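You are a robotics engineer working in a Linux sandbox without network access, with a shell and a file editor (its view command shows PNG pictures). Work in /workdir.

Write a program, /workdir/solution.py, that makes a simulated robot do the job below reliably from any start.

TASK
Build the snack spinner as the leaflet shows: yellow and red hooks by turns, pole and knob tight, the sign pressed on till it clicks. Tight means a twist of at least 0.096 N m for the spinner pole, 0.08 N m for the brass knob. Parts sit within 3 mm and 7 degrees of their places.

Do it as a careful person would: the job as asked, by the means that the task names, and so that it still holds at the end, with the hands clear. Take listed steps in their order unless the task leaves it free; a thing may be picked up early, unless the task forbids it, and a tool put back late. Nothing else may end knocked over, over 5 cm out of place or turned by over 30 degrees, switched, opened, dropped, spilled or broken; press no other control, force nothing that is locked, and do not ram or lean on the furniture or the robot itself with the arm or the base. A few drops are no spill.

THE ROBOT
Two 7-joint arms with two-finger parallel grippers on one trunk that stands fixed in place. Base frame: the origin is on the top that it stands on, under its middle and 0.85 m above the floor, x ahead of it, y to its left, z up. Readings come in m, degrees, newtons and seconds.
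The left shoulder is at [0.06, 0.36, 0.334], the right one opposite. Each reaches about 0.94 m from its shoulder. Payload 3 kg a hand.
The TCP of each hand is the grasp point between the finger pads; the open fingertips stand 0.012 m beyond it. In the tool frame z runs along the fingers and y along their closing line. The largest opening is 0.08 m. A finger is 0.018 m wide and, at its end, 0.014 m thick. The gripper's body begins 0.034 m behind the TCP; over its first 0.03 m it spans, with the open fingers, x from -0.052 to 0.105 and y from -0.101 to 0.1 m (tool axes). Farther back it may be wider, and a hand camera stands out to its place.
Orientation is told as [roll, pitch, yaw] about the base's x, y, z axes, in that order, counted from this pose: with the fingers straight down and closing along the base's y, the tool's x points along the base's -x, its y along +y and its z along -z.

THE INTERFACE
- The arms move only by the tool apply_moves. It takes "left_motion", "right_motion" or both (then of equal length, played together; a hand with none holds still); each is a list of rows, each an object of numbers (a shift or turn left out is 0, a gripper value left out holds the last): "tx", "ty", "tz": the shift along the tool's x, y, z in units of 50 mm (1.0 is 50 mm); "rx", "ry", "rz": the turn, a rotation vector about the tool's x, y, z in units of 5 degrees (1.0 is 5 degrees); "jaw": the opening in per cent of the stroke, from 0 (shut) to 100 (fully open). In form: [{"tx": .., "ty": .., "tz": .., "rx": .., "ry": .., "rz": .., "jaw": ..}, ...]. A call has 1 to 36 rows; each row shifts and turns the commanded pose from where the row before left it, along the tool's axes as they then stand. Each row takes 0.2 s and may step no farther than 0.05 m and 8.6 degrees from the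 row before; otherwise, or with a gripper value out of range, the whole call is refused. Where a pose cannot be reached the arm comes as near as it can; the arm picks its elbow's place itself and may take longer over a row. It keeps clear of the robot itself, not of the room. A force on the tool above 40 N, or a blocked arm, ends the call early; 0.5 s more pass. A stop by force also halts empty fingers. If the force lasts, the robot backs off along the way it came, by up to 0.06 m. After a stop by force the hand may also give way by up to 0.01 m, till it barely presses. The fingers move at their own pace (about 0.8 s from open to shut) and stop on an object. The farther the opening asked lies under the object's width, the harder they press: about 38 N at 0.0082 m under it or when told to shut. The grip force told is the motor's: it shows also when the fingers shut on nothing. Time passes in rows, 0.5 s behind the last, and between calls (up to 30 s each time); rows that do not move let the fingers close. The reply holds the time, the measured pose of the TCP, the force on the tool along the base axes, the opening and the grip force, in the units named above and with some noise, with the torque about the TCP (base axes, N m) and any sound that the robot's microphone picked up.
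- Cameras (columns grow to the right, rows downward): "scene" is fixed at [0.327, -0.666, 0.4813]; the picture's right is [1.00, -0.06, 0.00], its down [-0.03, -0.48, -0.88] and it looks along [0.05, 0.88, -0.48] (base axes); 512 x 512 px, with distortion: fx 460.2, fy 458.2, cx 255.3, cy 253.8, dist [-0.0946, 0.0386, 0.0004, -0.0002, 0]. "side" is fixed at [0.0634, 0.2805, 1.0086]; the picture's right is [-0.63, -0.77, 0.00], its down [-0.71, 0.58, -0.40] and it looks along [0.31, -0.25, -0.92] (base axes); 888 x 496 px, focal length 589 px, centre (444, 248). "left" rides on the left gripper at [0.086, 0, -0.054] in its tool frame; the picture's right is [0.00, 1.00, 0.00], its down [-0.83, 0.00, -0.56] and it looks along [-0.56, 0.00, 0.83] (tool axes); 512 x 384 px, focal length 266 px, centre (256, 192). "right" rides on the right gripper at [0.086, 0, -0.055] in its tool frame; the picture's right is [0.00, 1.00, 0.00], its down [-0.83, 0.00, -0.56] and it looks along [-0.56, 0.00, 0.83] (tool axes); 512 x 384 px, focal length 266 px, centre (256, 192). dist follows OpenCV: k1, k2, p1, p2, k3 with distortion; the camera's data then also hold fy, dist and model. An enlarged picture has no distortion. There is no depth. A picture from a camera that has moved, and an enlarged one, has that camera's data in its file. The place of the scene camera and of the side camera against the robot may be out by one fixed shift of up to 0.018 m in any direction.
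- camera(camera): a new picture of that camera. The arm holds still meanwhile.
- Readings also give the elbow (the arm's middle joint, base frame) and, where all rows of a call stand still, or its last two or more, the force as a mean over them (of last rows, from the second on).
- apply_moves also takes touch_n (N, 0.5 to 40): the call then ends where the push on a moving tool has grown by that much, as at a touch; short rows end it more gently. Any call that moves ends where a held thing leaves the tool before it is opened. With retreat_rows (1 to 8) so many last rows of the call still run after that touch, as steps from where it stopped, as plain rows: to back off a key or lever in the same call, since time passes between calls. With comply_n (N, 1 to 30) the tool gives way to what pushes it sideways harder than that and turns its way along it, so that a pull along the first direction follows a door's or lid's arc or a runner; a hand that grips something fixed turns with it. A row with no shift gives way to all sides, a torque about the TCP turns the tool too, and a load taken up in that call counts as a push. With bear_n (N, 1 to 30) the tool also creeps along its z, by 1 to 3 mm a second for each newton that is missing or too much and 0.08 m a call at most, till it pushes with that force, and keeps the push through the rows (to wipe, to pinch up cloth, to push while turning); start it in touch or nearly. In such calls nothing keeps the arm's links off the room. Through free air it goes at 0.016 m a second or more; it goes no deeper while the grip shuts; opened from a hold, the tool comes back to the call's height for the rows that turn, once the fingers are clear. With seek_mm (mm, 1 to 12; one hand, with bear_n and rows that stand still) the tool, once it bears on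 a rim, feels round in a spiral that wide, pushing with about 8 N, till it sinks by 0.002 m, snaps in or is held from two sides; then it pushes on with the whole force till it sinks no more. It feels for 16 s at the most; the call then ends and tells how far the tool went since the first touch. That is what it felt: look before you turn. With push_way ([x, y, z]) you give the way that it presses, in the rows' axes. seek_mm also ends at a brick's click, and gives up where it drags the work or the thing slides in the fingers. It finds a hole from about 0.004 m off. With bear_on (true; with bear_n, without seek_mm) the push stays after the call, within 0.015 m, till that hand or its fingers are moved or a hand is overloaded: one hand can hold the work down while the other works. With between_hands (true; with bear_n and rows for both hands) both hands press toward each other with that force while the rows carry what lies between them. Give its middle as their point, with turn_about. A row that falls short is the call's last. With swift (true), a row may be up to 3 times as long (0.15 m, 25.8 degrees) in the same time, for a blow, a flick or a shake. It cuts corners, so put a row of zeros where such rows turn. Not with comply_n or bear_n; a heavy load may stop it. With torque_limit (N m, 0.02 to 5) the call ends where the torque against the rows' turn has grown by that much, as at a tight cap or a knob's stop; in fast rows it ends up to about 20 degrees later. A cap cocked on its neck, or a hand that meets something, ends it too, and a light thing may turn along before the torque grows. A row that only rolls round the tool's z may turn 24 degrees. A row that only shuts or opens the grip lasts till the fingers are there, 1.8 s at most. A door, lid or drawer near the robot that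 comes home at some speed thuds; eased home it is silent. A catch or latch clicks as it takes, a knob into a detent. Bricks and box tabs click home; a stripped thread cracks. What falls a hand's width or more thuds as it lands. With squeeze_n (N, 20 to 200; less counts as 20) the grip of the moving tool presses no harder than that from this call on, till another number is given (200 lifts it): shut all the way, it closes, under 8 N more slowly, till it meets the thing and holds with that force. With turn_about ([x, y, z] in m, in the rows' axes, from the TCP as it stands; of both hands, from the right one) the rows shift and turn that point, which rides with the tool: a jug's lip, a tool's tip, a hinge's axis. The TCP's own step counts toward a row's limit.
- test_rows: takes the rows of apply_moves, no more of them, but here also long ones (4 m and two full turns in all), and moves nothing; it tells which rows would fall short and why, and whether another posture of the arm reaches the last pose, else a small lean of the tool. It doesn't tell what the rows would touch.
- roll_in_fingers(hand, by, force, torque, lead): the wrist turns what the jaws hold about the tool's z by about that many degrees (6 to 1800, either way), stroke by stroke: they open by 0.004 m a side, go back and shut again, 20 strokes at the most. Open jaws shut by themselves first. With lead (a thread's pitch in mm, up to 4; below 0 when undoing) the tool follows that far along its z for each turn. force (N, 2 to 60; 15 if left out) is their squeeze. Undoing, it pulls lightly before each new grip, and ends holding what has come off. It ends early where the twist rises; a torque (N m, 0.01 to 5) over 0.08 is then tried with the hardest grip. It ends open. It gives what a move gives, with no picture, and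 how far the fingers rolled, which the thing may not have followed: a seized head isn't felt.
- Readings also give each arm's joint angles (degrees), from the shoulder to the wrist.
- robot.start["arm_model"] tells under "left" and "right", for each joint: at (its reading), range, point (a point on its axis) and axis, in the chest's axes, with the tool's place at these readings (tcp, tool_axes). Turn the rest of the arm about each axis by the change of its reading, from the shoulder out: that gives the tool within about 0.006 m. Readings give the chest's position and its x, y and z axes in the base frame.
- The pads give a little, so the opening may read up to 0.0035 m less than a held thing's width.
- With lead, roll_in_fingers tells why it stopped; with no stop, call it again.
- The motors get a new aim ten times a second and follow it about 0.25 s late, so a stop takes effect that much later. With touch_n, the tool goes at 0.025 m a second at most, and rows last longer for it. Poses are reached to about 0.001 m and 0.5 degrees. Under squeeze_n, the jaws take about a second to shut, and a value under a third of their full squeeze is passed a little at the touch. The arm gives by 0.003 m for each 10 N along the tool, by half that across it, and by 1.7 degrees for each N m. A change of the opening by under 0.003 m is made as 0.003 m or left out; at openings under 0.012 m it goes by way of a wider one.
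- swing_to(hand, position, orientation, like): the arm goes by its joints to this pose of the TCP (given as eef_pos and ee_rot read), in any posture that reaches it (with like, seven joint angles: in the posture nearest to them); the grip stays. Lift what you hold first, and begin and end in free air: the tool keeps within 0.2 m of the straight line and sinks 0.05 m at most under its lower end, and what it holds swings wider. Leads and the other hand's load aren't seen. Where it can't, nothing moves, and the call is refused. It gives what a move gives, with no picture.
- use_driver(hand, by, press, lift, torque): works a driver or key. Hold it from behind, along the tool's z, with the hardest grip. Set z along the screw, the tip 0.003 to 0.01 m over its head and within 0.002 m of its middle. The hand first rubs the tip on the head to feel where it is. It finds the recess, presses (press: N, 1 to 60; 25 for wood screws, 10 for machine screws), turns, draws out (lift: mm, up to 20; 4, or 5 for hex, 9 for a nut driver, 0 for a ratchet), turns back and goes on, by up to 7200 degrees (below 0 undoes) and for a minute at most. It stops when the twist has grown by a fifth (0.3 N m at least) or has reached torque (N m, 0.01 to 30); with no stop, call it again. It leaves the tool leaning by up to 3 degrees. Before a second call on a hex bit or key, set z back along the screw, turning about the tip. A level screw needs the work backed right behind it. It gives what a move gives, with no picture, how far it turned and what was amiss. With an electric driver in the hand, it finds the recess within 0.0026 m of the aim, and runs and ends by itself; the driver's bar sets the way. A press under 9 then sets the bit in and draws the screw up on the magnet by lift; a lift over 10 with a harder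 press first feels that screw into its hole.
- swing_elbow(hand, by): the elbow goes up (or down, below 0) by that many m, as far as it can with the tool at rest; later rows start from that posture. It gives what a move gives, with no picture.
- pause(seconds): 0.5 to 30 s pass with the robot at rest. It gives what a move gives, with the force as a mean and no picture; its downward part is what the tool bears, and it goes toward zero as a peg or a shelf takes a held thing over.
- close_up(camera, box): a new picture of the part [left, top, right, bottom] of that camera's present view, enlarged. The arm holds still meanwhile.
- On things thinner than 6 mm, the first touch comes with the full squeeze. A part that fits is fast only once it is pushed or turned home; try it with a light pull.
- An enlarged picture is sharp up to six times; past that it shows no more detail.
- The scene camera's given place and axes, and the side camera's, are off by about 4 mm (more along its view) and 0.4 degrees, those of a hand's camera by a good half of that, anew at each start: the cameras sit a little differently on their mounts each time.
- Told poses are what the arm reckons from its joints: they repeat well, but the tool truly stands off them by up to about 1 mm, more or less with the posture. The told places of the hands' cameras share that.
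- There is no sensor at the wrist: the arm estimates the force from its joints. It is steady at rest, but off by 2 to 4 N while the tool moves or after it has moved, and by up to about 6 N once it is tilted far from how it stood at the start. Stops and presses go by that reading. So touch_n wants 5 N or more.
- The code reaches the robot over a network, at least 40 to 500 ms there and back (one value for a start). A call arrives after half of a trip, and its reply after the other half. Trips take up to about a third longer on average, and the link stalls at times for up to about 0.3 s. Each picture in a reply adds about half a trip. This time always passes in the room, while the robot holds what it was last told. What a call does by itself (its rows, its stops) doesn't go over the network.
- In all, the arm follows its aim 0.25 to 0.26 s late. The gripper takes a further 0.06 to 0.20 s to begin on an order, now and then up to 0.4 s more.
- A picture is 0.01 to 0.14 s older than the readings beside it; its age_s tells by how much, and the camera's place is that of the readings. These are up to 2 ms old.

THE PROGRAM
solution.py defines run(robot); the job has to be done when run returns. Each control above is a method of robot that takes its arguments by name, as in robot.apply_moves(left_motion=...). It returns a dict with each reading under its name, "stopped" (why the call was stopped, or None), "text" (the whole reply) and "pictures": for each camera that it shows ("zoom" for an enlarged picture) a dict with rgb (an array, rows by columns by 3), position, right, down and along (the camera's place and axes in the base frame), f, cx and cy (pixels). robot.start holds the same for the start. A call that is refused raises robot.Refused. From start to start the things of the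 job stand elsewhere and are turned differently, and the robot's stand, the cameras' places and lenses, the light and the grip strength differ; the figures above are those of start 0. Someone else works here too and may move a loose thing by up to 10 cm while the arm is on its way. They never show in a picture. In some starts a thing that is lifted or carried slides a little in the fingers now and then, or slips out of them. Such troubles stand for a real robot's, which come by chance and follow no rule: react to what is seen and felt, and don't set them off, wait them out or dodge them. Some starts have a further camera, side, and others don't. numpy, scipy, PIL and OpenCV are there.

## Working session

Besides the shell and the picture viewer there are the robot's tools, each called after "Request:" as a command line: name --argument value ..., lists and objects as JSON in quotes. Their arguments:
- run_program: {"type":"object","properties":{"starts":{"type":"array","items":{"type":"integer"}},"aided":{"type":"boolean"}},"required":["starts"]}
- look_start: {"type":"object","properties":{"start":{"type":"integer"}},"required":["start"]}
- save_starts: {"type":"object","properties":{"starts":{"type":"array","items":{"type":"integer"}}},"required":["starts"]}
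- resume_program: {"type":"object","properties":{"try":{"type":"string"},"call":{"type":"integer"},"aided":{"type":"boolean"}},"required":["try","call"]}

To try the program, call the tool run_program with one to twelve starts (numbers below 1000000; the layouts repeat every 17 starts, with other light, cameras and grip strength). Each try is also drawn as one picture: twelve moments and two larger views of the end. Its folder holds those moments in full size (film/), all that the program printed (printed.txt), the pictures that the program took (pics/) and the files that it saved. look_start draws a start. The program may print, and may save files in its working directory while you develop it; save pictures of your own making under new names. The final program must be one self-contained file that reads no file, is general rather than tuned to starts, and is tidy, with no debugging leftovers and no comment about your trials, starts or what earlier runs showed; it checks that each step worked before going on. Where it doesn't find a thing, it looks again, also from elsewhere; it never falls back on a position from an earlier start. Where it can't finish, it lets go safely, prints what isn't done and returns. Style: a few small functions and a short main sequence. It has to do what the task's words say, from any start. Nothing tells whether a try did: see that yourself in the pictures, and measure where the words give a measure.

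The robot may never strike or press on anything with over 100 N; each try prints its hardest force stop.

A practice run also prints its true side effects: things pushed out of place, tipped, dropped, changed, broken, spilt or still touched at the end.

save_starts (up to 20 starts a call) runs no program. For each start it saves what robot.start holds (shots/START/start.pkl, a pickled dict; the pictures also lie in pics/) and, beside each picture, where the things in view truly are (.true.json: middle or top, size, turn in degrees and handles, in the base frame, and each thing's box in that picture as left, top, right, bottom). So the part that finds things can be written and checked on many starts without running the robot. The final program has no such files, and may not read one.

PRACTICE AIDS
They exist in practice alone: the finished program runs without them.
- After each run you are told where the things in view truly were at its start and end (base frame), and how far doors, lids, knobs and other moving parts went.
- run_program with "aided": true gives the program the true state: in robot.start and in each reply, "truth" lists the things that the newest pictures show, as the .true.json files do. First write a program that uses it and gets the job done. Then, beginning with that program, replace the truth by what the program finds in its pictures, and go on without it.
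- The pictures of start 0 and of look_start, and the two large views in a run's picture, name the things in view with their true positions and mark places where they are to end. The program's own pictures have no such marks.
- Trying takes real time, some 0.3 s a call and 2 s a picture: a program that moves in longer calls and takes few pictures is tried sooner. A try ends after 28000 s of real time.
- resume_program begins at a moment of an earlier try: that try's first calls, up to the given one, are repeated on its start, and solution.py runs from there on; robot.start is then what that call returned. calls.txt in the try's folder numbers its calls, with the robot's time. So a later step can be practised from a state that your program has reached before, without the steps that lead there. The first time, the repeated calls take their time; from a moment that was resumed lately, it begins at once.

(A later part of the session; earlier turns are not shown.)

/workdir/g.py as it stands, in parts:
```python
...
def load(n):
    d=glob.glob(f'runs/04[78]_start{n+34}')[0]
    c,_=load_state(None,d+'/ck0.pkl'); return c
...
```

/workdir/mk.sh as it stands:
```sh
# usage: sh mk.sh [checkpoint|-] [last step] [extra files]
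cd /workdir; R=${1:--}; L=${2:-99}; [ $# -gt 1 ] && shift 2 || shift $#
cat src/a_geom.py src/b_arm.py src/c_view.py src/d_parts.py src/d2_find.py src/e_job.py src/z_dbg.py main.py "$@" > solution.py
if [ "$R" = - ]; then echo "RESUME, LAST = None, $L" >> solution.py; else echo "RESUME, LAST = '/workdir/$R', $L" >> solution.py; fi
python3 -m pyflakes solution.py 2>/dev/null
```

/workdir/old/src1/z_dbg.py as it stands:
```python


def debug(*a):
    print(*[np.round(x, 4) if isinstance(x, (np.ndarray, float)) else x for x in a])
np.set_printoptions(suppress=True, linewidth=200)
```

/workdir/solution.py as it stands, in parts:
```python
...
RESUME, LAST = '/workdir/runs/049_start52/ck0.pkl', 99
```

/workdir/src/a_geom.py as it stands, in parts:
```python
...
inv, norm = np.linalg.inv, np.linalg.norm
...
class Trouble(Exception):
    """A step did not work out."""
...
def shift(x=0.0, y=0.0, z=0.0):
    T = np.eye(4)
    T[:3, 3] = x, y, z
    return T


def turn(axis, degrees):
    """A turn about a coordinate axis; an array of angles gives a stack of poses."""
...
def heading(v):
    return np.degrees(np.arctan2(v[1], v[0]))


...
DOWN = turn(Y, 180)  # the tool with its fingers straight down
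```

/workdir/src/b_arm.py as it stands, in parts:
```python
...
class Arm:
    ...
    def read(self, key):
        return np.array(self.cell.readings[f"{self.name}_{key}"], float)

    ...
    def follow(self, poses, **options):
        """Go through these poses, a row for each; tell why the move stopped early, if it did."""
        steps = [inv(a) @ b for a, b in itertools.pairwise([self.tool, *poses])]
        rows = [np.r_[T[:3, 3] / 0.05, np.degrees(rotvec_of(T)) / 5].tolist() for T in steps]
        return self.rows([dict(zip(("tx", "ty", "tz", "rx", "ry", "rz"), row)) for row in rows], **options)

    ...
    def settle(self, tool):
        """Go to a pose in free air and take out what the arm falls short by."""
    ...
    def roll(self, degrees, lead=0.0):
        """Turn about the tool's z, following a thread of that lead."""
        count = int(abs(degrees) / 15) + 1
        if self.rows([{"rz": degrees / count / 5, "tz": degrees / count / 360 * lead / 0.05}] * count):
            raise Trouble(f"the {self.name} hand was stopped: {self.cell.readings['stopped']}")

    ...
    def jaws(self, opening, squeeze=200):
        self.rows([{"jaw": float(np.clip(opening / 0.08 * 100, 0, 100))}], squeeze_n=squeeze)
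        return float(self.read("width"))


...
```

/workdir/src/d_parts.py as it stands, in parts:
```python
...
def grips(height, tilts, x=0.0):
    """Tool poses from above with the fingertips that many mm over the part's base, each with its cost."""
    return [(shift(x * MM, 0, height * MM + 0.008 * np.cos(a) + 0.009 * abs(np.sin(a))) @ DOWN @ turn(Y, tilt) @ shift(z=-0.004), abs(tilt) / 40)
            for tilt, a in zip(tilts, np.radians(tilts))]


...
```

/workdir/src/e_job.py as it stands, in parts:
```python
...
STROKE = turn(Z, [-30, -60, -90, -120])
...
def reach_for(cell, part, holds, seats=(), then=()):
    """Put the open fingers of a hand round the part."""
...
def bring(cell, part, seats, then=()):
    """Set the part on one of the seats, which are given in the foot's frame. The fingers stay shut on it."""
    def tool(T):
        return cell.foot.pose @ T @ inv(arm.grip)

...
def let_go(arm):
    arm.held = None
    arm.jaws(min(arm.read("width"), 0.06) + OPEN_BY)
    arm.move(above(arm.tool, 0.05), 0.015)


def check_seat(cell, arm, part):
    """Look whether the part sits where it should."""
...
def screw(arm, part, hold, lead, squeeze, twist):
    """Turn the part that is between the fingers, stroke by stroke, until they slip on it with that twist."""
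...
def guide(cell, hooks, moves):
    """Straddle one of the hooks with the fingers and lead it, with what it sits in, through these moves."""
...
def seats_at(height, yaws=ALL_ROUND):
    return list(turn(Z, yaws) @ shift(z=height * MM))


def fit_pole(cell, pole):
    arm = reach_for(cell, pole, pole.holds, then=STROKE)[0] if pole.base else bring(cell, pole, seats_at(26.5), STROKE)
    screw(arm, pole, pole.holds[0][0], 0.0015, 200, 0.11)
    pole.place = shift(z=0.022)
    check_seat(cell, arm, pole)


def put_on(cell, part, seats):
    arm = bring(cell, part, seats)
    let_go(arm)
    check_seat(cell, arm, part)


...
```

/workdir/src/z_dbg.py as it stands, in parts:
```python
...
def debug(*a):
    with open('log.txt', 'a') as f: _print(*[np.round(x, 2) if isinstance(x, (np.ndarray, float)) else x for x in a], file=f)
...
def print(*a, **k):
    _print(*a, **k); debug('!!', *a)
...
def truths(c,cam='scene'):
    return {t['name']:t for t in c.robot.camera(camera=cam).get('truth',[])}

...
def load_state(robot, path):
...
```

```bash
cd /workdir && cat src/e_job.py
```

```text
# ---------------------------------------------------------------- handling

GIVE = 0.0003  # how far the arm gives for each newton
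OPEN_BY = 0.014  # how much wider than a part the fingers open
FEEL_ROUND = sorted(grid((0.0026, 0.0013, 0), 0.0013)[:, :2, 3], key=lambda p: norm(p * [1, 2.1]))  # along and across the camera's view
STROKE = turn(Z, [-30, -60, -90, -120])
STANDING = (0.003, 0.003, 0.0005, 0.4, 0.4, 5)  # the play of a part that stands level on something


def above(T, height):
    return shift(z=height) @ T


def differ(a, b, distance, degrees):
    change = inv(a) @ b
    return norm(change[:3, 3]) > distance or np.degrees(norm(rotvec_of(change))) > degrees


def locate(part, views, play, screens, reach, yaws=(0,)):
    """Find the part anew, near where it is thought to be."""
    poses = (grid(reach, 0.001)[:, None] @ part.pose @ turn(Z, yaws)).reshape(-1, 4, 4)
    T, quality = best_fit(part.shape, part.pose, views, poses, play, screens)
    D = inv(part.pose) @ T; debug("  locate", part.name, quality, T[:3, 3] * 1000, D[:3, 3] * 1000, np.degrees(rotvec_of(D)).round(1)); keep("%s %.2f" % (part.name, quality), views, part.shape, T)
    if quality < 0.27:
        part.base = part.place = None
        raise Trouble(f"the {part.name} is not where it was")
    part.pose = T


def locate_spinner(cell, views, but=None):
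    spinner = cell.spinner(but)
    yaw = 30 if cell.hub.base and but is not cell.hub else 0.001
    try:
        locate(spinner, views, (0.003, 0.003, 0.0007, 0.1, 0.1, yaw), but.solids if but else [], (0.008, 0.008, 0), np.arange(-yaw, yaw, 3))
    finally:
        cell.foot.pose = spinner.pose


def is_level(T):
    return T[Z, Z] > np.cos(np.radians(4))


def rested(cell, part, eye=(0.3, 0.1, 9)):
    """The part's pose, drawn along the line of sight until it just stands on the table or a board."""
    T = part.pose
    if part.base is cell.foot:
        return T
    if is_level(T):
        T = shift(*carry(T, [part.mark])[0]) @ turn(Z, heading(T[:3, X])) @ shift(*-part.mark)
    points = carry(T, [point for point in part.shape.points if point[Z] > -0.0001])  # without a hook's peg
    ground = np.zeros(len(points))
    for at, half, _ in (board.solids[0] for board in (cell.part_board, cell.hook_board)):
        ground[(abs(carry(inv(at), points)) < half - 0.004)[:, :2].all(1)] = at[Z, 3] + half[Z]
    sunk, sight = (ground - points[:, Z]).max(), eye - T[:3, 3]
    return shift(*sight / sight[Z] * sunk) @ T if sunk > -0.006 else T


def fingers_round(part):
    return finger_balls(part.width) + finger_balls(part.width + OPEN_BY)


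def least_cost(options):
    return options[0][0] if options else 99


def grip_options(cell, part, holds, seats=(), then=()):
    """Ways to take the part, make these moves with it and set it on one of the seats, as (cost, arm, hold, posture)."""
    def seat_cost(arm, hold):
        ways = [[above(cell.foot.pose @ seat @ hold, height) for height in (part.depth + 0.04, 0)] for seat in seats]
        return least_cost(arm.choose(ways, None, fingers_round(part), cell.obstacles(cell.hooks + [part]), True, 1)) if ways else 0

    solids, options = cell.obstacles(cell.hooks if part in cell.hooks else [part]), []
    at = rested(cell, part)
    for arm in [arm for arm in cell.arms if not arm.held]:
        holds_costs = [(hold, cost + seat_cost(arm, hold)) for hold, cost in holds]
        tries = [(spin @ hold, cost) for hold, cost in holds_costs for spin in part.spins]
        ways = [[above(at @ hold, 0.05), at @ hold] + [at @ T @ hold for T in then] for hold, _ in tries]
        costs = [cost + 6 * abs(way[1][Z, Y]) + 0.5 * (arm.name == "left") for way, (_, cost) in zip(ways, tries)]
        options += [(cost, arm, tries[i][0], q) for cost, i, q in arm.choose(ways, costs, fingers_round(part), solids, True)]
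    return sorted(options, key=lambda option: option[0])


def hover(cell, part, *plan):
    """Bring a hand over the part, in the best way for what is planned with it."""
    for cost, arm, hold, q in grip_options(cell, part, *plan)[:6]:
        arm.other.park()
        arm.jaws(part.width + OPEN_BY)
        if arm.swing(q):
            debug("grip", part.name, arm.name, cost, "tilt", angle_between((part.pose @ hold)[:3, 2], -np.eye(3)[2]), q.round(), "t", cell.readings["time_s"])
            return arm, hold
    raise Trouble(f"no hand can take the {part.name}")


def reach_for(cell, part, holds, seats=(), then=()):
    """Put the open fingers of a hand round the part."""
    def look(views, reach, stands):
        yaws = np.arange(-10, 11) if len(part.spins) < 3 else (0,)
        locate(part, views, STANDING if stands else part.play, cell.screens([part]), (reach, reach, 0), yaws)
        was = part.pose; part.pose = rested(cell, part, views[-1].eye[:3, 3]); debug("   rested", (part.pose - was)[:3, 3] * 1000)

    for _ in range(3):
        part.pose = planned = rested(cell, part)
        arm, hold = hover(cell, part, holds, seats, then)
        middle, radius = part.shape.extent(planned)
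        views = [arm.picture(middle, max(radius, 0.05))]
        look(views, 0.01, part.base is not None)
        if not differ(planned, part.pose, 0.005, 6):
            break
    arm.settle(above(part.pose @ hold, 0.025))
    look(views + [arm.picture((part.pose @ hold @ (0, 0, 0.008, 1))[:3], part.width / 2 + 0.022)], 0.002, is_level(part.pose))
    if arm.feel(part.pose @ hold) > 0.002:
        raise Trouble(f"something is in the way at the {part.name}")
    return arm, hold


def take(cell, part, seats):
    """Pick the part up."""
    arm, hold = reach_for(cell, part, part.holds, seats)
    width = arm.jaws(0); say(arm, "shut")
    if abs(width - part.width) > 0.003:
        raise Trouble(f"the fingers missed the {part.name}")
    arm.held, arm.grip, arm.source = part, inv(hold), part.pose
    part.base = part.place = None
    arm.move(above(arm.tool, 0.02), 0.005)
    arm.move(above(arm.tool, 0.03))
    return arm


def measure_grip(arm):
    """Find how the held part really lies in the fingers."""
    T, shape = arm.tool @ arm.grip, arm.held.shape.moved(arm.grip)
    views = [arm.picture(*arm.held.shape.extent(T), with_load=False), arm.picture(T[:3, 3], 0.025, with_load=False)]
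    pitches = np.arange(-12, 12, np.degrees(0.0006 / shape.radius))
    slides = (grid((0.007, 0, 0.009), 0.001)[:, None] @ turn(Y, pitches)).reshape(-1, 4, 4)
    tool, quality = best_fit(shape, arm.tool, views, arm.tool @ slides, (0.001, 0.0003, 0.003, 0.5, 2, 1))
    D = inv(arm.tool) @ tool; debug("  held", arm.held.name, quality, D[:3, 3] * 1000, np.degrees(rotvec_of(D)).round(1)); keep("held %.2f" % quality, views, shape, tool)
    if quality < 0.2:
        raise Trouble(f"the {arm.held.name} does not show between the fingers")
    arm.grip = inv(arm.tool) @ tool @ arm.grip


def way_down(cell, arm, seat):
    """Places over the seat for the held part: two from which the camera sees past it, then straight down."""
    part, spinner = arm.held, cell.spinner()
    clear = spinner.shape.high[Z] - seat[Z, 3] - part.shape.low[Z] + 0.012
    across = np.cross(arm.grip[Y, :3], (0, 0, 1))

    def seen(aside):
        edges = spinner.shape.outline(spinner.pose, arm.view_from(spinner.pose @ seat @ aside @ inv(arm.grip)))
        return np.exp(-norm(edges[:, :3] - above(seat, part.depth)[:3, 3], axis=1) / 0.03).sum()

    lookouts = [max((shift(*across * s) @ shift(z=z) for s in np.arange(-0.075, 0.08, 0.025)), key=seen) for z in (clear + 0.03, clear)]
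    return lookouts + [shift(z=clear), shift(z=part.depth + 0.008)]


def lower(arm, seat):
    """Steer the held part down until it meets something; tell whether it has gone into the seat."""
    free, depth, log = arm.push, arm.held.depth, []
    while True:
        x, y, height = (arm.tool @ arm.grip - seat)[:3, 3]; log.append((x * 1000, y * 1000, height * 1000, arm.push - free))
        if arm.push - free > 7 or height < -0.005:
            break
        steer = -0.8 * (height > depth - 0.001)
        arm.move(shift(steer * x, steer * y, -0.003 if 0.004 < height < depth - 0.004 else -0.0015) @ arm.tool)
    debug("   ", " ".join("%.1f,%.1f,%.1f(%.0f)" % tuple(e) for e in log[4::3] + log[-2:]))
    arm.move(above(arm.tool, (arm.push - free) * GIVE)); say(arm, "down")
    return height < max(0.55 * depth, depth - 0.01)


def bring(cell, part, seats, then=()):
    """Set the part on one of the seats, which are given in the foot's frame. The fingers stay shut on it."""
    def tool(T):
        return cell.foot.pose @ T @ inv(arm.grip)

    arm = next((arm for arm in cell.arms if arm.held is part), None) or take(cell, part, seats)
    stops, views = way_down(cell, arm, seats[0]), []
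    seat = seats[arm.go([[tool(seat @ T) for T in [*stops, np.eye(4), *then]] for seat in seats], fingers=fingers_round(part))]
    debug("  at", arm.joints.round(), stops[0][:3, 3] * 1000, stops[1][:3, 3] * 1000, "t", cell.readings["time_s"])
    for k, T in enumerate(stops):
        if k in (0, 3):
            measure_grip(arm)
        arm.move(tool(seat @ T))
        views.append(arm.picture(above(cell.foot.pose @ seat, part.depth)[:3, 3], 0.04))
        if k in (1, 3):
            locate_spinner(cell, views)
    across = arm.tool[:3, Y] * [1, 1, 0]
    for a, b in FEEL_ROUND:
        if lower(arm, shift(*a * np.cross(across, (0, 0, 1)) + b * across) @ cell.foot.pose @ seat):
            arm.held, part.base, part.place = None, cell.foot, seat
            return arm
        arm.move(above(arm.tool, 0.005))
        measure_grip(arm)
    raise Trouble(f"the {part.name} does not go on to the spinner")


def let_go(arm):
    arm.held = None
    arm.jaws(min(arm.read("width"), 0.06) + OPEN_BY)
    arm.move(above(arm.tool, 0.05), 0.015)


def check_seat(cell, arm, part):
    """Look whether the part sits where it should."""
    seat, (middle, radius) = part.place, part.shape.extent(part.pose)
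    views = [arm.picture(middle, radius + 0.02), arm.picture(part.pose[:3, 3], 0.035)]
    locate_spinner(cell, views, part)
    locate(part, views, (0.001, 0.001, 0.01, 0.7, 0.7, 5), cell.screens([part]), (0.001, 0.001, part.depth))
    x, y, z = (part.place - seat)[:3, 3]
    if np.hypot(x, y) > 0.003 or z > 0.003:
        raise Trouble(f"the {part.name} is not seated")
    part.place[:3, 3] = seat[:3, 3]


def screw(arm, part, hold, lead, squeeze, twist):
    """Turn the part that is between the fingers, stroke by stroke, until they slip on it with that twist."""
    start, twists = shift(*(part.pose @ hold)[:3, 3]) @ turn(Z, heading(-arm.tool[:3, X])) @ DOWN, []
    while len(twists) < 3 or min(twists[-3:]) < 0.06 or np.mean(twists[-3:]) < twist:
        if len(twists) == 30:
            raise Trouble(f"the {part.name} does not get tight")
        if twists:
            arm.roll(-120, lead)
            arm.settle(start)
        arm.jaws(0, squeeze)
        if twists:
            arm.roll(120, lead)
        else:
            arm.follow([part.pose @ turn(Z, -a) @ shift(z=-a / 360 * lead) @ inv(part.pose) @ arm.tool for a in range(8, 121, 8)])
        loaded = arm.read("torque")[Z]
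        arm.jaws(part.width + 0.008)
        twists.append(loaded - arm.read("torque")[Z])
    debug("  twists", np.array(twists), arm.cell.sounds)
    let_go(arm)


def guide(cell, hooks, moves):
    """Straddle one of the hooks with the fingers and lead it, with what it sits in, through these moves."""
    def then(hook):
        return inv(hook.pose) @ moves[[len(moves) // 2, -1]] @ hook.pose

    hook = min(hooks, key=lambda hook: least_cost(grip_options(cell, hook, hook.holds, then=then(hook))))
    place = hook.place
    arm, _ = reach_for(cell, hook, hook.holds, then=then(hook))
    arm.jaws(hook.width + 0.004)
    arm.follow(moves @ arm.tool); say(arm, "guided")
    hook.base.pose, hook.place = moves[-1] @ hook.base.pose, place
    let_go(arm)
    return arm


# ---------------------------------------------------------------- the steps

def seats_at(height, yaws=ALL_ROUND):
    return list(turn(Z, yaws) @ shift(z=height * MM))


def fit_pole(cell, pole):
    arm = reach_for(cell, pole, pole.holds, then=STROKE)[0] if pole.base else bring(cell, pole, seats_at(26.5), STROKE)
    screw(arm, pole, pole.holds[0][0], 0.0015, 200, 0.11)
    pole.place = shift(z=0.022)
    check_seat(cell, arm, pole)


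def put_on(cell, part, seats):
    arm = bring(cell, part, seats)
    let_go(arm)
    check_seat(cell, arm, part)


def fit_knob(cell, knob):
    if not knob.base:
        let_go(bring(cell, knob, seats_at(209.5)))
    arm, hold = reach_for(cell, knob, grips(6, [0]), then=STROKE)
    screw(arm, knob, hold, 0.001, 20, 0.11)
    knob.place = shift(z=0.204)
    check_seat(cell, arm, knob)


def slide_board(cell, board):
    """Where the nearest hook is too close to the robot for a hand, slide its board a little away."""
    hook, home, costs = min(cell.hooks, key=lambda hook: hook.pose[X, 3]), board.pose, {}
    for distance in (0, 0.01, 0.02, 0.03):
        board.pose = shift(distance) @ home
        costs[distance] = least_cost(grip_options(cell, hook, hook.holds)) + 40 * distance + 2 * (distance > 0)
    board.pose, distance = home, min(costs, key=costs.get); debug("slide", np.array(list(costs.values())))
    if distance:
        guide(cell, cell.hooks, np.array([shift(x) for x in np.linspace(0, distance + 0.008, 11)[1:]]))


def hole(cell, k):
    return cell.hub.place @ turn(Z, 60 * k) @ shift(0.019, 0, 0.022) @ turn(Y, 1.5)  # a hook droops a little


def free_holes(cell, hook):
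    """The holes that keep the colours by turns."""
    hung = {round(heading(carry(inv(cell.hub.place), [h.place[:3, 3]])[0]) / 60) % 6: h for h in cell.hooks if h.base is cell.foot and h is not hook}
    return [k for k in range(6) if k not in hung and all((k - j) % 2 == (h.name != hook.name) for j, h in hung.items())]


def turn_hub(cell, hook):
    """Turn the hub until a hole for the hook is where a hand can put it in."""
    hung = [h for h in cell.hooks if h.base is cell.foot and h is not hook]
    costs = [least_cost(grip_options(cell, hook, hook.holds, [hole(cell, k / 2)])) for k in range(12)]
    _, steps = min((costs[(2 * k + n) % 12] + 0.3 * abs(n) + 1.2 * (n != 0), n) for k in free_holes(cell, hook) for n in range(-6, 7) if hung or not n); debug("hub", np.array(costs), free_holes(cell, hook), steps)
    while steps:
        n = np.clip(steps, -2, 2)
        guide(cell, hung, cell.foot.pose @ turn(Z, np.linspace(0, 30 * n, 13)[1:]) @ inv(cell.foot.pose))
        steps -= n


def hang(cell, hook):
    if hook.pose is not None:
        turn_hub(cell, hook)
    put_on(cell, hook, [hole(cell, k) for k in free_holes(cell, hook)])


def press_sign(cell, sign):
    cell.sounds = []
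    arm = bring(cell, sign, seats_at(233.5, heading(cell.hub.place[:3, X]) + np.arange(0, 360, 60)))
    for force in (10, 15, 20, 25, 30):
        if "snap" not in cell.sounds:
            arm.rows([{}] * 5, bear_n=force); say(arm, "bear %d" % force)
    let_go(arm)
    if "snap" not in cell.sounds:
        raise Trouble("the sign did not click")
    check_seat(cell, arm, sign)


def recover(cell):
    """Get the hands clear, and look for whatever has been lost from sight."""
    for arm in cell.arms:
        if arm.tool[Z, 3] < 0.33:
            if arm.held:
                arm.move(above(arm.tool, 0.05), 0.015)
            else:
                let_go(arm)
    lost = [part for part in cell.parts if part.place is None and all(arm.held is not part for arm in cell.arms)]
    if lost:
        survey(cell, lost)


def persist(cell, step, part, *details):
    """Carry out a step, and try again where it goes wrong."""
    for attempt in range(5):
        try:
            if attempt:
                recover(cell)
            return step(cell, part, *details)
        except Trouble as trouble:
            print(f"{part.name}: {trouble}")
    raise Trouble(f"gave up at the {part.name}")


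def plan(cell):
    return [(fit_pole, cell.pole), (put_on, cell.ring, seats_at(172)), (put_on, cell.hub, seats_at(180)), (fit_knob, cell.knob),
            (slide_board, cell.hook_board), (lambda cell, _: find_hooks(cell), cell.hook_board), *[(hang, hook) for hook in cell.hooks], (press_sign, cell.sign)]
```

Request:
resume_program --try "049_start52" --call 49 --aided true

```text
start 52: the program ran to its end; ended at 427 s after 255 calls; force stops 0; side effects: none; picture: runs/050_start52/film.png
truly, at the start (base frame, m): spinner foot middle [0.318, 0.19, 0.018], turned -133.0 degrees; bearing ring middle [0.436, -0.129, 0.004], turned 89.0 degrees; spinner hub middle [0.354, -0.007, 0.021], turned -93.0 degrees; yellow hook middle [0.242, 0.452, 0.023], turned -89.0 degrees; yellow hook middle [0.282, 0.452, 0.023], turned -89.0 degrees; red hook middle [0.322, 0.453, 0.023], turned -89.0 degrees; red hook middle [0.362, 0.453, 0.023], turned -89.0 degrees; yellow hook middle [0.402, 0.454, 0.023], turned -89.0 degrees; red hook middle [0.442, 0.454, 0.023], turned -89.0 degrees; spinner pole middle [0.381, -0.078, 0.106], turned -93.0 degrees; brass knob middle [0.292, -0.096, 0.023], turned -43.0 degrees; snack sign middle [0.443, -0.036, 0.042], turned -93.0 degrees; spinner leaflet middle [0.638, 0.128, 0.133], turned -90.0 degrees; hook board middle [0.342, 0.449, 0.011], turned -89.0 degrees; crown cap middle [0.49, -0.243, 0.273], turned -52.0 degrees; bean packet middle [0.18, 0.69, 0.06], turned -90.0 degrees
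truly, at the end (base frame, m): spinner foot middle [0.318, 0.19, 0.018], turned -135.0 degrees; bearing ring middle [0.436, -0.129, 0.004], turned 89.0 degrees; spinner hub middle [0.354, -0.007, 0.021], turned -93.0 degrees; yellow hook middle [0.242, 0.452, 0.023], turned -89.0 degrees; yellow hook middle [0.282, 0.452, 0.023], turned -89.0 degrees; red hook middle [0.322, 0.453, 0.023], turned -89.0 degrees; red hook middle [0.362, 0.453, 0.023], turned -89.0 degrees; yellow hook middle [0.402, 0.454, 0.023], turned -89.0 degrees; red hook middle [0.442, 0.454, 0.023], turned -89.0 degrees; spinner pole middle [0.318, 0.19, 0.118], turned -19.0 degrees; brass knob middle [0.294, -0.095, 0.023], turned 38.0 degrees; snack sign middle [0.443, -0.036, 0.042], turned -93.0 degrees; pole board middle [0.353, -0.032, 0.011], turned -93.0 degrees; hook board middle [0.342, 0.449, 0.011], turned -89.0 degrees; spinner leaflet middle [0.638, 0.128, 0.133], turned -90.0 degrees; crown cap middle [0.392, -0.251, 0.273], turned -76.0 degrees
truly, parts that move: ring pull turns from 0 (shut) to 85 (open) degrees: -0 at the start, -0 to -0 on the way, -0 at the end
```

```bash
cd /workdir && cat runs/050_start52/log.txt
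```

```text
grip spinner pole right 0.74 tilt 0.0 [ 22. -12.  20. 149.   6.  43.   7.] t 98.1
  locate spinner pole 0.52 [380.44 -77.65   7.47] [ 0.15  0.15 -2.53] [-0.2  0.6 -0. ]
   rested [-0.6  -0.36  2.53]
  locate spinner pole 0.49 [380.04 -77.93   9.91] [ 0.2   0.08 -0.09] [ 0. -0.  0.]
   rested [-0.03 -0.03  0.09]
  shut t=108 [380.3 -77.7 174. ] F [0.5 0.7 0.4] w 10.0 g 44.9 | None | 
  at [ 28.  36.  51.  95. -31.  64. -17.] [64.95 37.5  51.5 ] [64.95 37.5  21.5 ] t 114.8
  held spinner pole 0.55 [-0.53  0.03  0.28] [-0.1 -0.2 -0. ]
  locate spinner 0.78 [316.92 190.58   0.19] [ 0.1  -0.31  0.03] [-0.  0.  0.]
  held spinner pole 0.6 [-0.47  0.03  0.27] [ 0.   0.1 -0. ]
  locate spinner 0.79 [316.95 190.56   0.6 ] [ 0.02 -0.02  0.41] [-0. -0. -0.]
    -0.4,-0.5,11.4(0) 0.0,0.6,6.7(1) 0.2,-0.3,0.2(0) 0.1,0.0,-2.5(3) 0.1,0.1,-2.5(6) 0.1,0.2,-2.5(10)
  down t=144 [317.1 190.1 190.2] F [-0.5 -1.4  2.3] w 10.0 g 44.7 | None | 
[38.0, -18.0, -133.0]
sp20 26.8 [-0.16 -0.08 -0.06 -0.02] [38.0, 102.0, -133.0] []
sp20 24.1 [ 0.05 -0.16 -0.16  0.  ] [38.0, -19.0, -133.0] []
sp20 27.5 [-0.04 -0.06 -0.03 -0.03] [38.0, -139.0, -133.0] []
sp20 27.5 [-0.1  -0.09 -0.02 -0.07] [38.0, 101.0, -133.0] []
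sp20 27.0 [-0.04 -0.12 -0.1  -0.02] [38.0, -19.0, -133.0] []
sp20 24.4 [-0.04 -0.06 -0.11  0.05] [38.0, -139.0, -133.0] []
sp20 26.3 [-0.02 -0.11 -0.07 -0.04] [38.0, 100.0, -133.0] []
sp20 27.0 [-0.03 -0.13 -0.11 -0.02] [38.0, -15.0, -133.0] []
sp20 23.6 [-0.04 -0.01  0.03 -0.04] [38.0, -18.0, -133.0] []
sp20 24.2 [ 0.01 -0.19 -0.07 -0.12] [38.0, -18.0, -134.0] []
sp20 24.5 [-0.11  0.   -0.11  0.11] [38.0, -18.0, -134.0] []
sp30 27.3 [ 0.01  0.02 -0.12  0.14] [38.0, -18.0, -134.0] []
sp30 27.0 [-0.09  0.12  0.    0.12] [38.0, -18.0, -134.0] []
sp200 44.8 [-0.06  0.09 -0.18  0.27] [38.0, -19.0, -134.0] []
sp200 45.3 [-0.14  0.25 -0.09  0.34] [38.0, -19.0, -135.0] []
sp200 44.8 [-0.11  0.15 -0.09  0.24] [38.0, -19.0, -135.0] []
feel 0.0
co20 16.7 [-0.16  0.03 -0.08  0.11] [38.0, -19.0, -135.0] []
co20 17.7 [-0.06  0.01 -0.09  0.1 ] [38.0, -19.0, -135.0] []
co20 16.4 [ 0.02  0.13 -0.03  0.16] [38.0, -19.0, -135.0] []
co30 26.3 [ 0.05  0.18 -0.09  0.27] [38.0, -19.0, -135.0] []
co30 26.6 [-0.01  0.29 -0.07  0.36] [38.0, -19.0, -135.0] []
co200 45.3 [-0.11  0.37  0.03  0.34] [38.0, -19.0, -135.0] []
co200 44.9 [-0.03  0.36 -0.12  0.48] [38.0, -19.0, -135.0] []
co200 45.0 [-0.04  0.32 -0.02  0.34] [38.0, -19.0, -135.0] []
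```

```bash
cd /workdir && cat > x3.py <<'EOF'
def yaws(cell):
    t = truths(cell); return [(t[k]["yaw"], round(t[k]["middle"][2], 4)) if k in t else None for k in ("brass knob", "spinner pole", "spinner foot", "spinner hub")]
def stroke(cell, arm, start, width, squeeze, deg, lead, tag):
    arm.settle(start); arm.jaws(0, squeeze); g = arm.read("grip_force"); m0 = arm.read("torque")[Z]
    arm.roll(deg, lead); m1 = arm.read("torque")[Z]
    arm.jaws(width + 0.008); m2 = arm.read("torque")[Z]
    arm.roll(-deg, lead)
    debug(tag, g, np.array([m0, m1, m2, m1 - m2]), yaws(cell), cell.sounds)
def run(robot):
    cell, _ = load_state(robot, RESUME); knob = cell.knob
    let_go(bring(cell, knob, seats_at(209.5)))
    arm, hold = reach_for(cell, knob, grips(6, [0]), then=STROKE)
    start = shift(*(knob.pose @ hold)[:3, 3]) @ turn(Z, heading(-arm.tool[:3, X])) @ DOWN
    debug(yaws(cell))
    for k in range(21): stroke(cell, arm, start, 0.026, 20, 120, 0.001, "k20")
    for sq in (25, 25, 25, 30, 30, 30, 35, 35, 200, 200, 200, 200): stroke(cell, arm, start, 0.026, sq, 60, 0, "k%d" % sq)
    let_go(arm)
EOF
python3 - <<'EOF'
import json,glob
f=glob.glob('/workdir/shots/0/pics/*scene*.true.json')+glob.glob('/workdir/shots/0/*scene*.true.json')
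print(f); print(json.load(open(f[0]))[0] if f else '')
EOF
sh mk.sh runs/049_start52/ck3.pkl 99 x3.py
```

```text
['/workdir/shots/0/pics/000_scene.true.json']Traceback (most recent call last):
  File "<stdin>", line 3, in <module>
KeyError: 0
```

```bash
cd /workdir && head -c 900 shots/0/pics/000_scene.true.json
```

```text
{"time_s": 0.0, "things": [{"name": "spinner foot", "centre": [0.313, 0.119, 0.018], "size": [0.17, 0.17, 0.036], "yaw": -63.0, "tilt": 0, "foot_top_z": [0.0, 0.036], "box": [182, 253, 268, 303]}, {"name": "bearing ring", "centre": [0.206, -0.225, 0.004], "size": [0.026, 0.025, 0.008], "yaw": 179.0, "tilt": 0, "foot_top_z": [0.0, 0.008], "box": [133, 402, 155, 421]}, {"name": "spinner hub", "centre": [0.375, -0.047, 0.019], "size": [0.058, 0.058, 0.022], "yaw": -82.0, "tilt": 17, "foot_top_z": [-0.001, 0.038], "box": [244, 308, 278, 332]}, {"name": "yellow hook", "centre": [0.245, 0.354, 0.023], "size": [0.109, 0.008, 0.034], "yaw": -90.0, "tilt": 0, "foot_top_z": [0.006, 0.04], "box": [194, 206, 200, 226]}, {"name": "yellow hook", "centre": [0.285, 0.354, 0.023], "size": [0.109, 0.008, 0.034], "yaw": -90.0, "tilt": 0, "foot_top_z": [0.006, 0.04], "box": [212, 206, 216, 226]}, {"name": "
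```

Request:
resume_program --try "049_start52" --call 310 --aided true

```text
start 52: the program crashed; ended at 567 s after 95 calls; force stops 0; side effects: none; picture: runs/051_start52/film.png
truly, at the start (base frame, m): spinner foot middle [0.318, 0.19, 0.018], turned -133.0 degrees; bearing ring middle [0.436, -0.129, 0.004], turned 89.0 degrees; spinner hub middle [0.354, -0.007, 0.021], turned -93.0 degrees; yellow hook middle [0.242, 0.452, 0.023], turned -89.0 degrees; yellow hook middle [0.282, 0.452, 0.023], turned -89.0 degrees; red hook middle [0.322, 0.453, 0.023], turned -89.0 degrees; red hook middle [0.362, 0.453, 0.023], turned -89.0 degrees; yellow hook middle [0.402, 0.454, 0.023], turned -89.0 degrees; red hook middle [0.442, 0.454, 0.023], turned -89.0 degrees; spinner pole middle [0.381, -0.078, 0.106], turned -93.0 degrees; brass knob middle [0.292, -0.096, 0.023], turned -43.0 degrees; snack sign middle [0.443, -0.036, 0.042], turned -93.0 degrees; spinner leaflet middle [0.638, 0.128, 0.133], turned -90.0 degrees; hook board middle [0.342, 0.449, 0.011], turned -89.0 degrees; crown cap middle [0.49, -0.243, 0.273], turned -52.0 degrees; bean packet middle [0.18, 0.69, 0.06], turned -90.0 degrees
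truly, at the end (base frame, m): spinner foot middle [0.318, 0.19, 0.018], turned -135.0 degrees; bearing ring middle [0.318, 0.19, 0.176], turned 0.0 degrees; spinner hub middle [0.318, 0.19, 0.191], turned -75.0 degrees; yellow hook middle [0.242, 0.452, 0.023], turned -89.0 degrees; yellow hook middle [0.282, 0.452, 0.023], turned -89.0 degrees; red hook middle [0.322, 0.453, 0.023], turned -89.0 degrees; red hook middle [0.362, 0.453, 0.023], turned -89.0 degrees; yellow hook middle [0.402, 0.454, 0.023], turned -89.0 degrees; red hook middle [0.442, 0.454, 0.023], turned -89.0 degrees; spinner pole middle [0.318, 0.19, 0.118], turned -32.0 degrees; brass knob middle [0.317, 0.19, 0.23], turned 14.0 degrees; snack sign middle [0.442, -0.036, 0.042], turned -93.0 degrees; pole board middle [0.352, -0.032, 0.011], turned -93.0 degrees; hook board middle [0.342, 0.449, 0.011], turned -89.0 degrees; spinner leaflet middle [0.638, 0.128, 0.133], turned -90.0 degrees; crown cap middle [0.392, -0.251, 0.273], turned -76.0 degrees
truly, parts that move: ring pull turns from 0 (shut) to 85 (open) degrees: -0 at the start, -0 to -0 on the way, -0 at the end
Traceback (most recent call last):
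  File "solution.py", line 1353, in run
    debug(yaws(cell))
          ~~~~^^^^^^
  File "solution.py", line 1341, in yaws
    t = truths(cell); return [(t[k]["yaw"], round(t[k]["middle"][2], 4)) if k in t else None for k in ("brass knob", "spinner pole", "spinner foot", "spinner hub")]
                                                  ~~~~^^^^^^^^^^
KeyError: 'middle'
```

```bash
cd /workdir && sed -i 's/t\[k\]\["middle"\]/t[k]["centre"]/' x3.py && sh mk.sh runs/049_start52/ck3.pkl 99 x3.py && grep -n centre x3.py
```

```text
(no output)
```

```bash
cd /workdir && cat x3.py | head -4; tail -c 400 solution.py; python3 -m pyflakes solution.py; echo rc $?
```

```text
def yaws(cell):
    t = truths(cell); return [(t[k]["yaw"], round(t[k]["centre"][2], 4)) if k in t else None for k in ("brass knob", "spinner pole", "spinner foot", "spinner hub")]
def stroke(cell, arm, start, width, squeeze, deg, lead, tag):
    arm.settle(start); arm.jaws(0, squeeze); g = arm.read("grip_force"); m0 = arm.read("torque")[Z]
, then=STROKE)
    start = shift(*(knob.pose @ hold)[:3, 3]) @ turn(Z, heading(-arm.tool[:3, X])) @ DOWN
    debug(yaws(cell))
    for k in range(21): stroke(cell, arm, start, 0.026, 20, 120, 0.001, "k20")
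    for sq in (25, 25, 25, 30, 30, 30, 35, 35, 200, 200, 200, 200): stroke(cell, arm, start, 0.026, sq, 60, 0, "k%d" % sq)
    let_go(arm)
RESUME, LAST = '/workdir/runs/049_start52/ck3.pkl', 99
rc 1
python3.13: No module named pyflakes
```

Request:
resume_program --try "049_start52" --call 310 --aided true

```text
start 52: the program ran to its end; ended at 941 s after 359 calls; force stops 0; side effects: none; picture: runs/052_start52/film.png
truly, at the start (base frame, m): spinner foot middle [0.318, 0.19, 0.018], turned -133.0 degrees; bearing ring middle [0.436, -0.129, 0.004], turned 89.0 degrees; spinner hub middle [0.354, -0.007, 0.021], turned -93.0 degrees; yellow hook middle [0.242, 0.452, 0.023], turned -89.0 degrees; yellow hook middle [0.282, 0.452, 0.023], turned -89.0 degrees; red hook middle [0.322, 0.453, 0.023], turned -89.0 degrees; red hook middle [0.362, 0.453, 0.023], turned -89.0 degrees; yellow hook middle [0.402, 0.454, 0.023], turned -89.0 degrees; red hook middle [0.442, 0.454, 0.023], turned -89.0 degrees; spinner pole middle [0.381, -0.078, 0.106], turned -93.0 degrees; brass knob middle [0.292, -0.096, 0.023], turned -43.0 degrees; snack sign middle [0.443, -0.036, 0.042], turned -93.0 degrees; spinner leaflet middle [0.638, 0.128, 0.133], turned -90.0 degrees; hook board middle [0.342, 0.449, 0.011], turned -89.0 degrees; crown cap middle [0.49, -0.243, 0.273], turned -52.0 degrees; bean packet middle [0.18, 0.69, 0.06], turned -90.0 degrees
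truly, at the end (base frame, m): spinner foot middle [0.319, 0.188, 0.018], turned -137.0 degrees; spinner hub middle [0.319, 0.188, 0.191], turned -77.0 degrees; yellow hook middle [0.242, 0.452, 0.023], turned -89.0 degrees; yellow hook middle [0.282, 0.452, 0.023], turned -89.0 degrees; red hook middle [0.322, 0.453, 0.023], turned -89.0 degrees; red hook middle [0.362, 0.453, 0.023], turned -89.0 degrees; yellow hook middle [0.402, 0.454, 0.023], turned -89.0 degrees; red hook middle [0.442, 0.454, 0.023], turned -89.0 degrees; spinner pole middle [0.319, 0.188, 0.118], turned -34.0 degrees; brass knob middle [0.319, 0.188, 0.224], turned 14.0 degrees; snack sign middle [0.442, -0.036, 0.042], turned -93.0 degrees; pole board middle [0.352, -0.032, 0.011], turned -93.0 degrees; hook board middle [0.342, 0.449, 0.011], turned -89.0 degrees; spinner leaflet middle [0.638, 0.128, 0.133], turned -90.0 degrees; crown cap middle [0.392, -0.251, 0.273], turned -76.0 degrees
truly, parts that move: ring pull turns from 0 (shut) to 85 (open) degrees: -0 at the start, -0 to -0 on the way, -0 at the end
```

```bash
cd /workdir && tail -36 runs/052_start52/log.txt
```

```text
  locate brass knob 0.43 [316.19 189.99 208.57] [ 0.27 -0.12 -0.72] [ 0.  -0.1  0. ]
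   rested [-0.  0.  0.]
[(16.0, 0.23), (-32.0, 0.118), (-135.0, 0.018), (-75.0, 0.191)]
k20 17.6 [-0.11 -0.09 -0.09  0.  ] [(-104.0, 0.23), (-32.0, 0.118), (-135.0, 0.018), (-75.0, 0.191)] []
k20 16.8 [-0.16 -0.06 -0.03 -0.03] [(136.0, 0.229), (-32.0, 0.118), (-135.0, 0.018), (-75.0, 0.191)] []
k20 17.1 [-0.04 -0.01 -0.01  0.  ] [(16.0, 0.229), (-32.0, 0.118), (-135.0, 0.018), (-75.0, 0.191)] []
k20 17.6 [-0.05 -0.04 -0.01 -0.03] [(-105.0, 0.229), (-32.0, 0.118), (-135.0, 0.018), (-75.0, 0.191)] []
k20 16.7 [-0.03 -0.08 -0.06 -0.02] [(135.0, 0.228), (-32.0, 0.118), (-135.0, 0.018), (-75.0, 0.191)] []
k20 17.4 [-0.15 -0.11 -0.07 -0.04] [(15.0, 0.228), (-32.0, 0.118), (-135.0, 0.018), (-75.0, 0.191)] []
k20 18.4 [-0.18 -0.08 -0.08  0.  ] [(-106.0, 0.228), (-32.0, 0.118), (-135.0, 0.018), (-75.0, 0.191)] []
k20 17.3 [-0.03  0.03  0.    0.03] [(134.0, 0.227), (-32.0, 0.118), (-135.0, 0.018), (-75.0, 0.191)] []
k20 17.2 [-0.08 -0.02  0.01 -0.03] [(14.0, 0.227), (-32.0, 0.118), (-135.0, 0.018), (-75.0, 0.191)] []
k20 17.6 [-0.1  -0.01  0.07 -0.08] [(-106.0, 0.227), (-32.0, 0.118), (-135.0, 0.018), (-75.0, 0.191)] []
k20 17.7 [-0.09 -0.19 -0.25  0.06] [(133.0, 0.226), (-32.0, 0.118), (-135.0, 0.018), (-75.0, 0.191)] []
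k20 17.4 [-0.07 -0.12 -0.13  0.01] [(13.0, 0.226), (-32.0, 0.118), (-135.0, 0.018), (-75.0, 0.191)] []
k20 17.6 [-0.07 -0.06  0.   -0.06] [(-107.0, 0.226), (-32.0, 0.118), (-135.0, 0.018), (-75.0, 0.191)] []
k20 17.9 [ 0.02 -0.12 -0.12  0.  ] [(132.0, 0.225), (-32.0, 0.118), (-135.0, 0.018), (-75.0, 0.191)] []
k20 17.4 [-0.12 -0.04 -0.08  0.04] [(12.0, 0.225), (-32.0, 0.118), (-135.0, 0.018), (-75.0, 0.191)] []
k20 18.0 [-0.09 -0.08 -0.08  0.  ] [(-109.0, 0.225), (-32.0, 0.118), (-135.0, 0.018), (-75.0, 0.191)] []
k20 17.3 [-0.11 -0.19 -0.16 -0.03] [(131.0, 0.224), (-32.0, 0.118), (-135.0, 0.018), (-75.0, 0.191)] []
k20 17.7 [-0.1   0.06 -0.06  0.12] [(16.0, 0.224), (-32.0, 0.118), (-135.0, 0.018), (-75.0, 0.191)] []
k20 18.0 [-0.02  0.03 -0.06  0.09] [(16.0, 0.224), (-32.0, 0.118), (-135.0, 0.018), (-75.0, 0.191)] []
k20 17.3 [-0.04  0.   -0.11  0.11] [(16.0, 0.224), (-32.0, 0.118), (-135.0, 0.018), (-75.0, 0.191)] []
k20 17.3 [-0.04 -0.01 -0.13  0.12] [(16.0, 0.224), (-32.0, 0.118), (-135.0, 0.018), (-75.0, 0.191)] []
k25 22.1 [-0.07  0.05 -0.1   0.15] [(16.0, 0.224), (-32.0, 0.118), (-135.0, 0.018), (-75.0, 0.191)] []
k25 22.1 [-0.19  0.   -0.02  0.02] [(16.0, 0.224), (-32.0, 0.118), (-135.0, 0.018), (-75.0, 0.191)] []
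k25 22.3 [-0.05  0.06 -0.13  0.19] [(16.0, 0.224), (-32.0, 0.118), (-135.0, 0.018), (-75.0, 0.191)] []
k30 26.8 [-0.05  0.14 -0.01  0.15] [(16.0, 0.224), (-32.0, 0.118), (-135.0, 0.018), (-75.0, 0.191)] []
k30 26.9 [-0.05  0.09 -0.05  0.14] [(16.0, 0.224), (-32.0, 0.118), (-135.0, 0.018), (-75.0, 0.191)] []
k30 27.0 [-0.02  0.03 -0.13  0.16] [(16.0, 0.224), (-32.0, 0.118), (-135.0, 0.018), (-75.0, 0.191)] []
k35 31.4 [-0.05  0.07 -0.03  0.1 ] [(15.0, 0.224), (-33.0, 0.118), (-136.0, 0.018), (-76.0, 0.191)] []
k35 31.1 [-0.11  0.09 -0.09  0.18] [(15.0, 0.224), (-33.0, 0.118), (-136.0, 0.018), (-76.0, 0.191)] []
k200 45.2 [ 0.    0.39 -0.02  0.41] [(15.0, 0.224), (-33.0, 0.118), (-136.0, 0.018), (-76.0, 0.191)] []
k200 45.2 [-0.05  0.18 -0.14  0.32] [(15.0, 0.224), (-33.0, 0.118), (-136.0, 0.018), (-76.0, 0.191)] []
k200 45.4 [0.04 0.28 0.   0.28] [(15.0, 0.224), (-33.0, 0.118), (-136.0, 0.018), (-76.0, 0.191)] []
k200 45.2 [-0.07  0.33  0.02  0.31] [(14.0, 0.224), (-34.0, 0.118), (-137.0, 0.018), (-77.0, 0.191)] []
```

```bash
cd /workdir && python3 - <<'EOF'
import re
p='src/e_job.py'; s=open(p).read()
a=s.index('def screw('); b=s.index('def guide(')
s=s[:a]+'''def screw(arm, part, hold, lead, squeeze, twist):
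    """Turn the part between the open fingers, stroke by stroke and ever more firmly, until they slip on it with that twist."""
    start, twists = shift(*(part.pose @ hold)[:3, 3]) @ turn(Z, heading(-arm.tool[:3, X])) @ DOWN, [0, 0, 0]
    while min(twists[-3:]) < 0.06 or np.mean(twists[-3:]) < twist:
        if len(twists) > 35:
            raise Trouble(f"the {part.name} does not get tight")
        arm.settle(start)
        width = arm.jaws(0, squeeze + 5 * int(np.greater(twists[-5:], 0.06).sum()))
        arm.roll(120, lead)
        loaded = arm.read("torque")[Z]
        arm.jaws(width + 0.009)
        twists.append(loaded - arm.read("torque")[Z])
        arm.roll(-120, lead)
    debug("  twists", np.array(twists[3:]), arm.cell.sounds)


'''+s[b:]
a=s.index('def fit_pole('); b=s.index('def put_on(')
s=s[:a]+'''def fit_pole(cell, pole):
    """Start the pole's thread, run it down by the spindle and tighten it by the collar."""
    if pole.base:
        arm, _ = reach_for(cell, pole, pole.holds, then=STROKE)
    else:
        arm = bring(cell, pole, seats_at(26.5), STROKE)
        arm.follow([pole.pose @ turn(Z, -a) @ shift(z=-a / 360 * 0.0015) @ inv(pole.pose) @ arm.tool for a in range(8, 121, 8)])
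        arm.jaws(pole.width + 0.008)
        arm.roll(-120, 0.0015)
    screw(arm, pole, pole.holds[0][0], 0.0015, 60, 0.09)
    pole.place = shift(z=0.022)
    arm.jaws(0.04)
    screw(arm, pole, grips(147.5, [0])[0][0], 0, 20, 0.14)
    let_go(arm)
    check_seat(cell, arm, pole)


'''+s[b:]
s=s.replace('''    screw(arm, knob, hold, 0.001, 20, 0.11)
    knob.place = shift(z=0.204)
''','''    screw(arm, knob, hold, 0.001, 20, 0.14)
    knob.place = shift(z=0.204)
    let_go(arm)
''')
open(p,'w').write(s)
EOF
grep -n "ring" -A3 runs/049_start54/log.txt | head -70; ls runs/049_start54 | head -80
```

```text
9:  look bearing ring [0.66] [ 258. -153.    9.    9.]
10-  look yellow hook [0.58 0.42 0.51 0.05 0.08 0.09 0.06] [284. 355.  22.   0.] [405. 355.  21.   1.] [244. 356.  21.   0.]
11-  look red hook [0.14 0.19 0.13 0.11 0.58 0.52 0.18 0.55] [445. 355.  19.   2.] [325. 355.  21.   1.] [364. 355.  21.   2.]
12-room [array([ 0.6  , -0.315,  0.14 ]), array([0.685, 0.069, 0.086]), array([0.595, 0.524, 1.   ])]
--
31:grip bearing ring left 6.02 tilt 38.98 [ 77.  27.   0. 124. -63.  45. -33.] t 263.6
32:  locate bearing ring 0.65 [ 256.91 -153.5    10.63] [-1.18 -0.21  5.11] [-0.7  7.4 -0. ]
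33-   rested [0.45 0.34 2.49]
34:grip bearing ring left 5.6 tilt 31.65 [ 75.  26.  -1. 125. -56.  38. -41.] t 267.2
35:  locate bearing ring 0.62 [ 255.98 -153.7     9.32] [-0.56  0.03 -4.05] [-1.7  5.5 -0. ]
36-   rested [1.38 0.76 4.95]
37:  locate bearing ring 0.48 [ 255.28 -153.87   10.36] [-0.79 -0.19 -4.44] [-1.8  7.2 -0. ]
38-   rested [2.29 1.11 5.32]
39-  shut t=276 [ 261.6 -148.9   31.3] F [-1.5  1.6 -0.8] w 5.4 g 39.3 | None | 
40:!! bearing ring: the fingers missed the bearing ring
41:grip bearing ring left 5.23 tilt 18.88 [ 70.  24.  -1. 128. -42.  26. -57.] t 281.6
42:  locate bearing ring 0.48 [ 257.75 -161.26   11.21] [ 2.54 -7.4  -5.57] [ 2.7 -7.1  0. ]
43-   rested [1.34 0.74 2.98]
44:grip bearing ring left 4.84 tilt 10.26 [ 69.  26.   1. 123. -19.  34. -65.] t 285.6
45:  locate bearing ring 0.72 [ 260.56 -159.67   10.29] [ 2.52  1.44 -3.1 ] [  9.4 -16.9   0. ]
46-   rested [-0.1  -0.05 -0.19]
47:grip bearing ring left 5.23 tilt 29.54 [ 77.  26.  -5. 126. -57.  31. -57.] t 291.8
48:  locate bearing ring 0.67 [ 260.89 -159.88   10.65] [ 0.43 -0.14  0.55] [-0.3 -0.5  0. ]
49-   rested [-0.18 -0.01 -0.58]
50:  locate bearing ring 0.71 [ 260.83 -159.97   10.08] [ 0.12 -0.08  0.01] [0.5 0.5 0. ]
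51-   rested [0.01 0.   0.02]
52-  shut t=302 [ 258.8 -159.5   26.5] F [-0.7  1.6  1.7] w 24.7 g 38.7 | None | 
53-  at [ 60. -16.   4. 145. -19.  76. -33.] [-25.     0.    83.52] [-25.     0.    53.52] t 306.9
54:  held bearing ring 0.68 [ 0.02 -0.19 -0.37] [ 0. -0. -0.]
55-  locate spinner 0.75 [273.51 103.62   0.18] [-0.84  0.02  0.09] [-0.1  0.1 -0. ]
56:  held bearing ring 0.69 [-0.43 -0.18 -0.76] [ 0.   0.6 -0. ]
57-  locate spinner 0.75 [273.47 103.62   0.16] [-0.05  0.01 -0.02] [-0.1  0.   0. ]
58-    0.4,-1.0,44.6(0) -0.1,-0.2,40.1(-1) 0.1,-0.6,34.1(-0) 0.0,-0.8,25.2(0) -0.1,-0.7,16.2(-1) 0.1,-1.0,7.0(0) -0.5,-1.0,0.6(2) -0.4,-1.1,0.6(5) -0.4,-1.2,0.6(11)
59-  down t=343 [273.5 101.6 188.4] F [-0.6  1.6  2.6] w 24.7 g 39.2 | None | 
--
61:  locate bearing ring 0.57 [273.95 104.04 174.9 ] [-0.04 -0.19  2.72] [-0.8 -0.9 -0. ]
62-== checkpoint 2 call 249 t 345.2
63-grip hub right 2.46 tilt 0.51 [ 42.   9.   0. 156.   1.  14.  23.] t 360.1
64-  locate hub 0.82 [355.43 -95.09   9.72] [-0.72  0.03  0.25] [-0.2  0.4  0.1]
calls.txt
ck0.pkl
ck1.pkl
ck2.pkl
ck3.pkl
ck4.pkl
ck5.pkl
ck6.pkl
ck7.pkl
ck8.pkl
ck9.pkl
film
film.png
k000.jpg
k001.jpg
k002.jpg
k003.jpg
k004.jpg
k005.jpg
k006.jpg
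k007.jpg
k008.jpg
k009.jpg
k010.jpg
k011.jpg
k012.jpg
k013.jpg
k014.jpg
k015.jpg
k016.jpg
k017.jpg
k018.jpg
k019.jpg
k020.jpg
k021.jpg
k022.jpg
k023.jpg
k024.jpg
k025.jpg
k026.jpg
k027.jpg
k028.jpg
k029.jpg
k030.jpg
k031.jpg
k032.jpg
k033.jpg
k034.jpg
k035.jpg
k036.jpg
k037.jpg
k038.jpg
k039.jpg
k040.jpg
k041.jpg
k042.jpg
k043.jpg
k044.jpg
k045.jpg
k046.jpg
k047.jpg
k048.jpg
k049.jpg
k050.jpg
k051.jpg
k052.jpg
k053.jpg
k054.jpg
k055.jpg
k056.jpg
k057.jpg
k058.jpg
k059.jpg
k060.jpg
k061.jpg
k062.jpg
k063.jpg
k064.jpg
k065.jpg
k066.jpg
```

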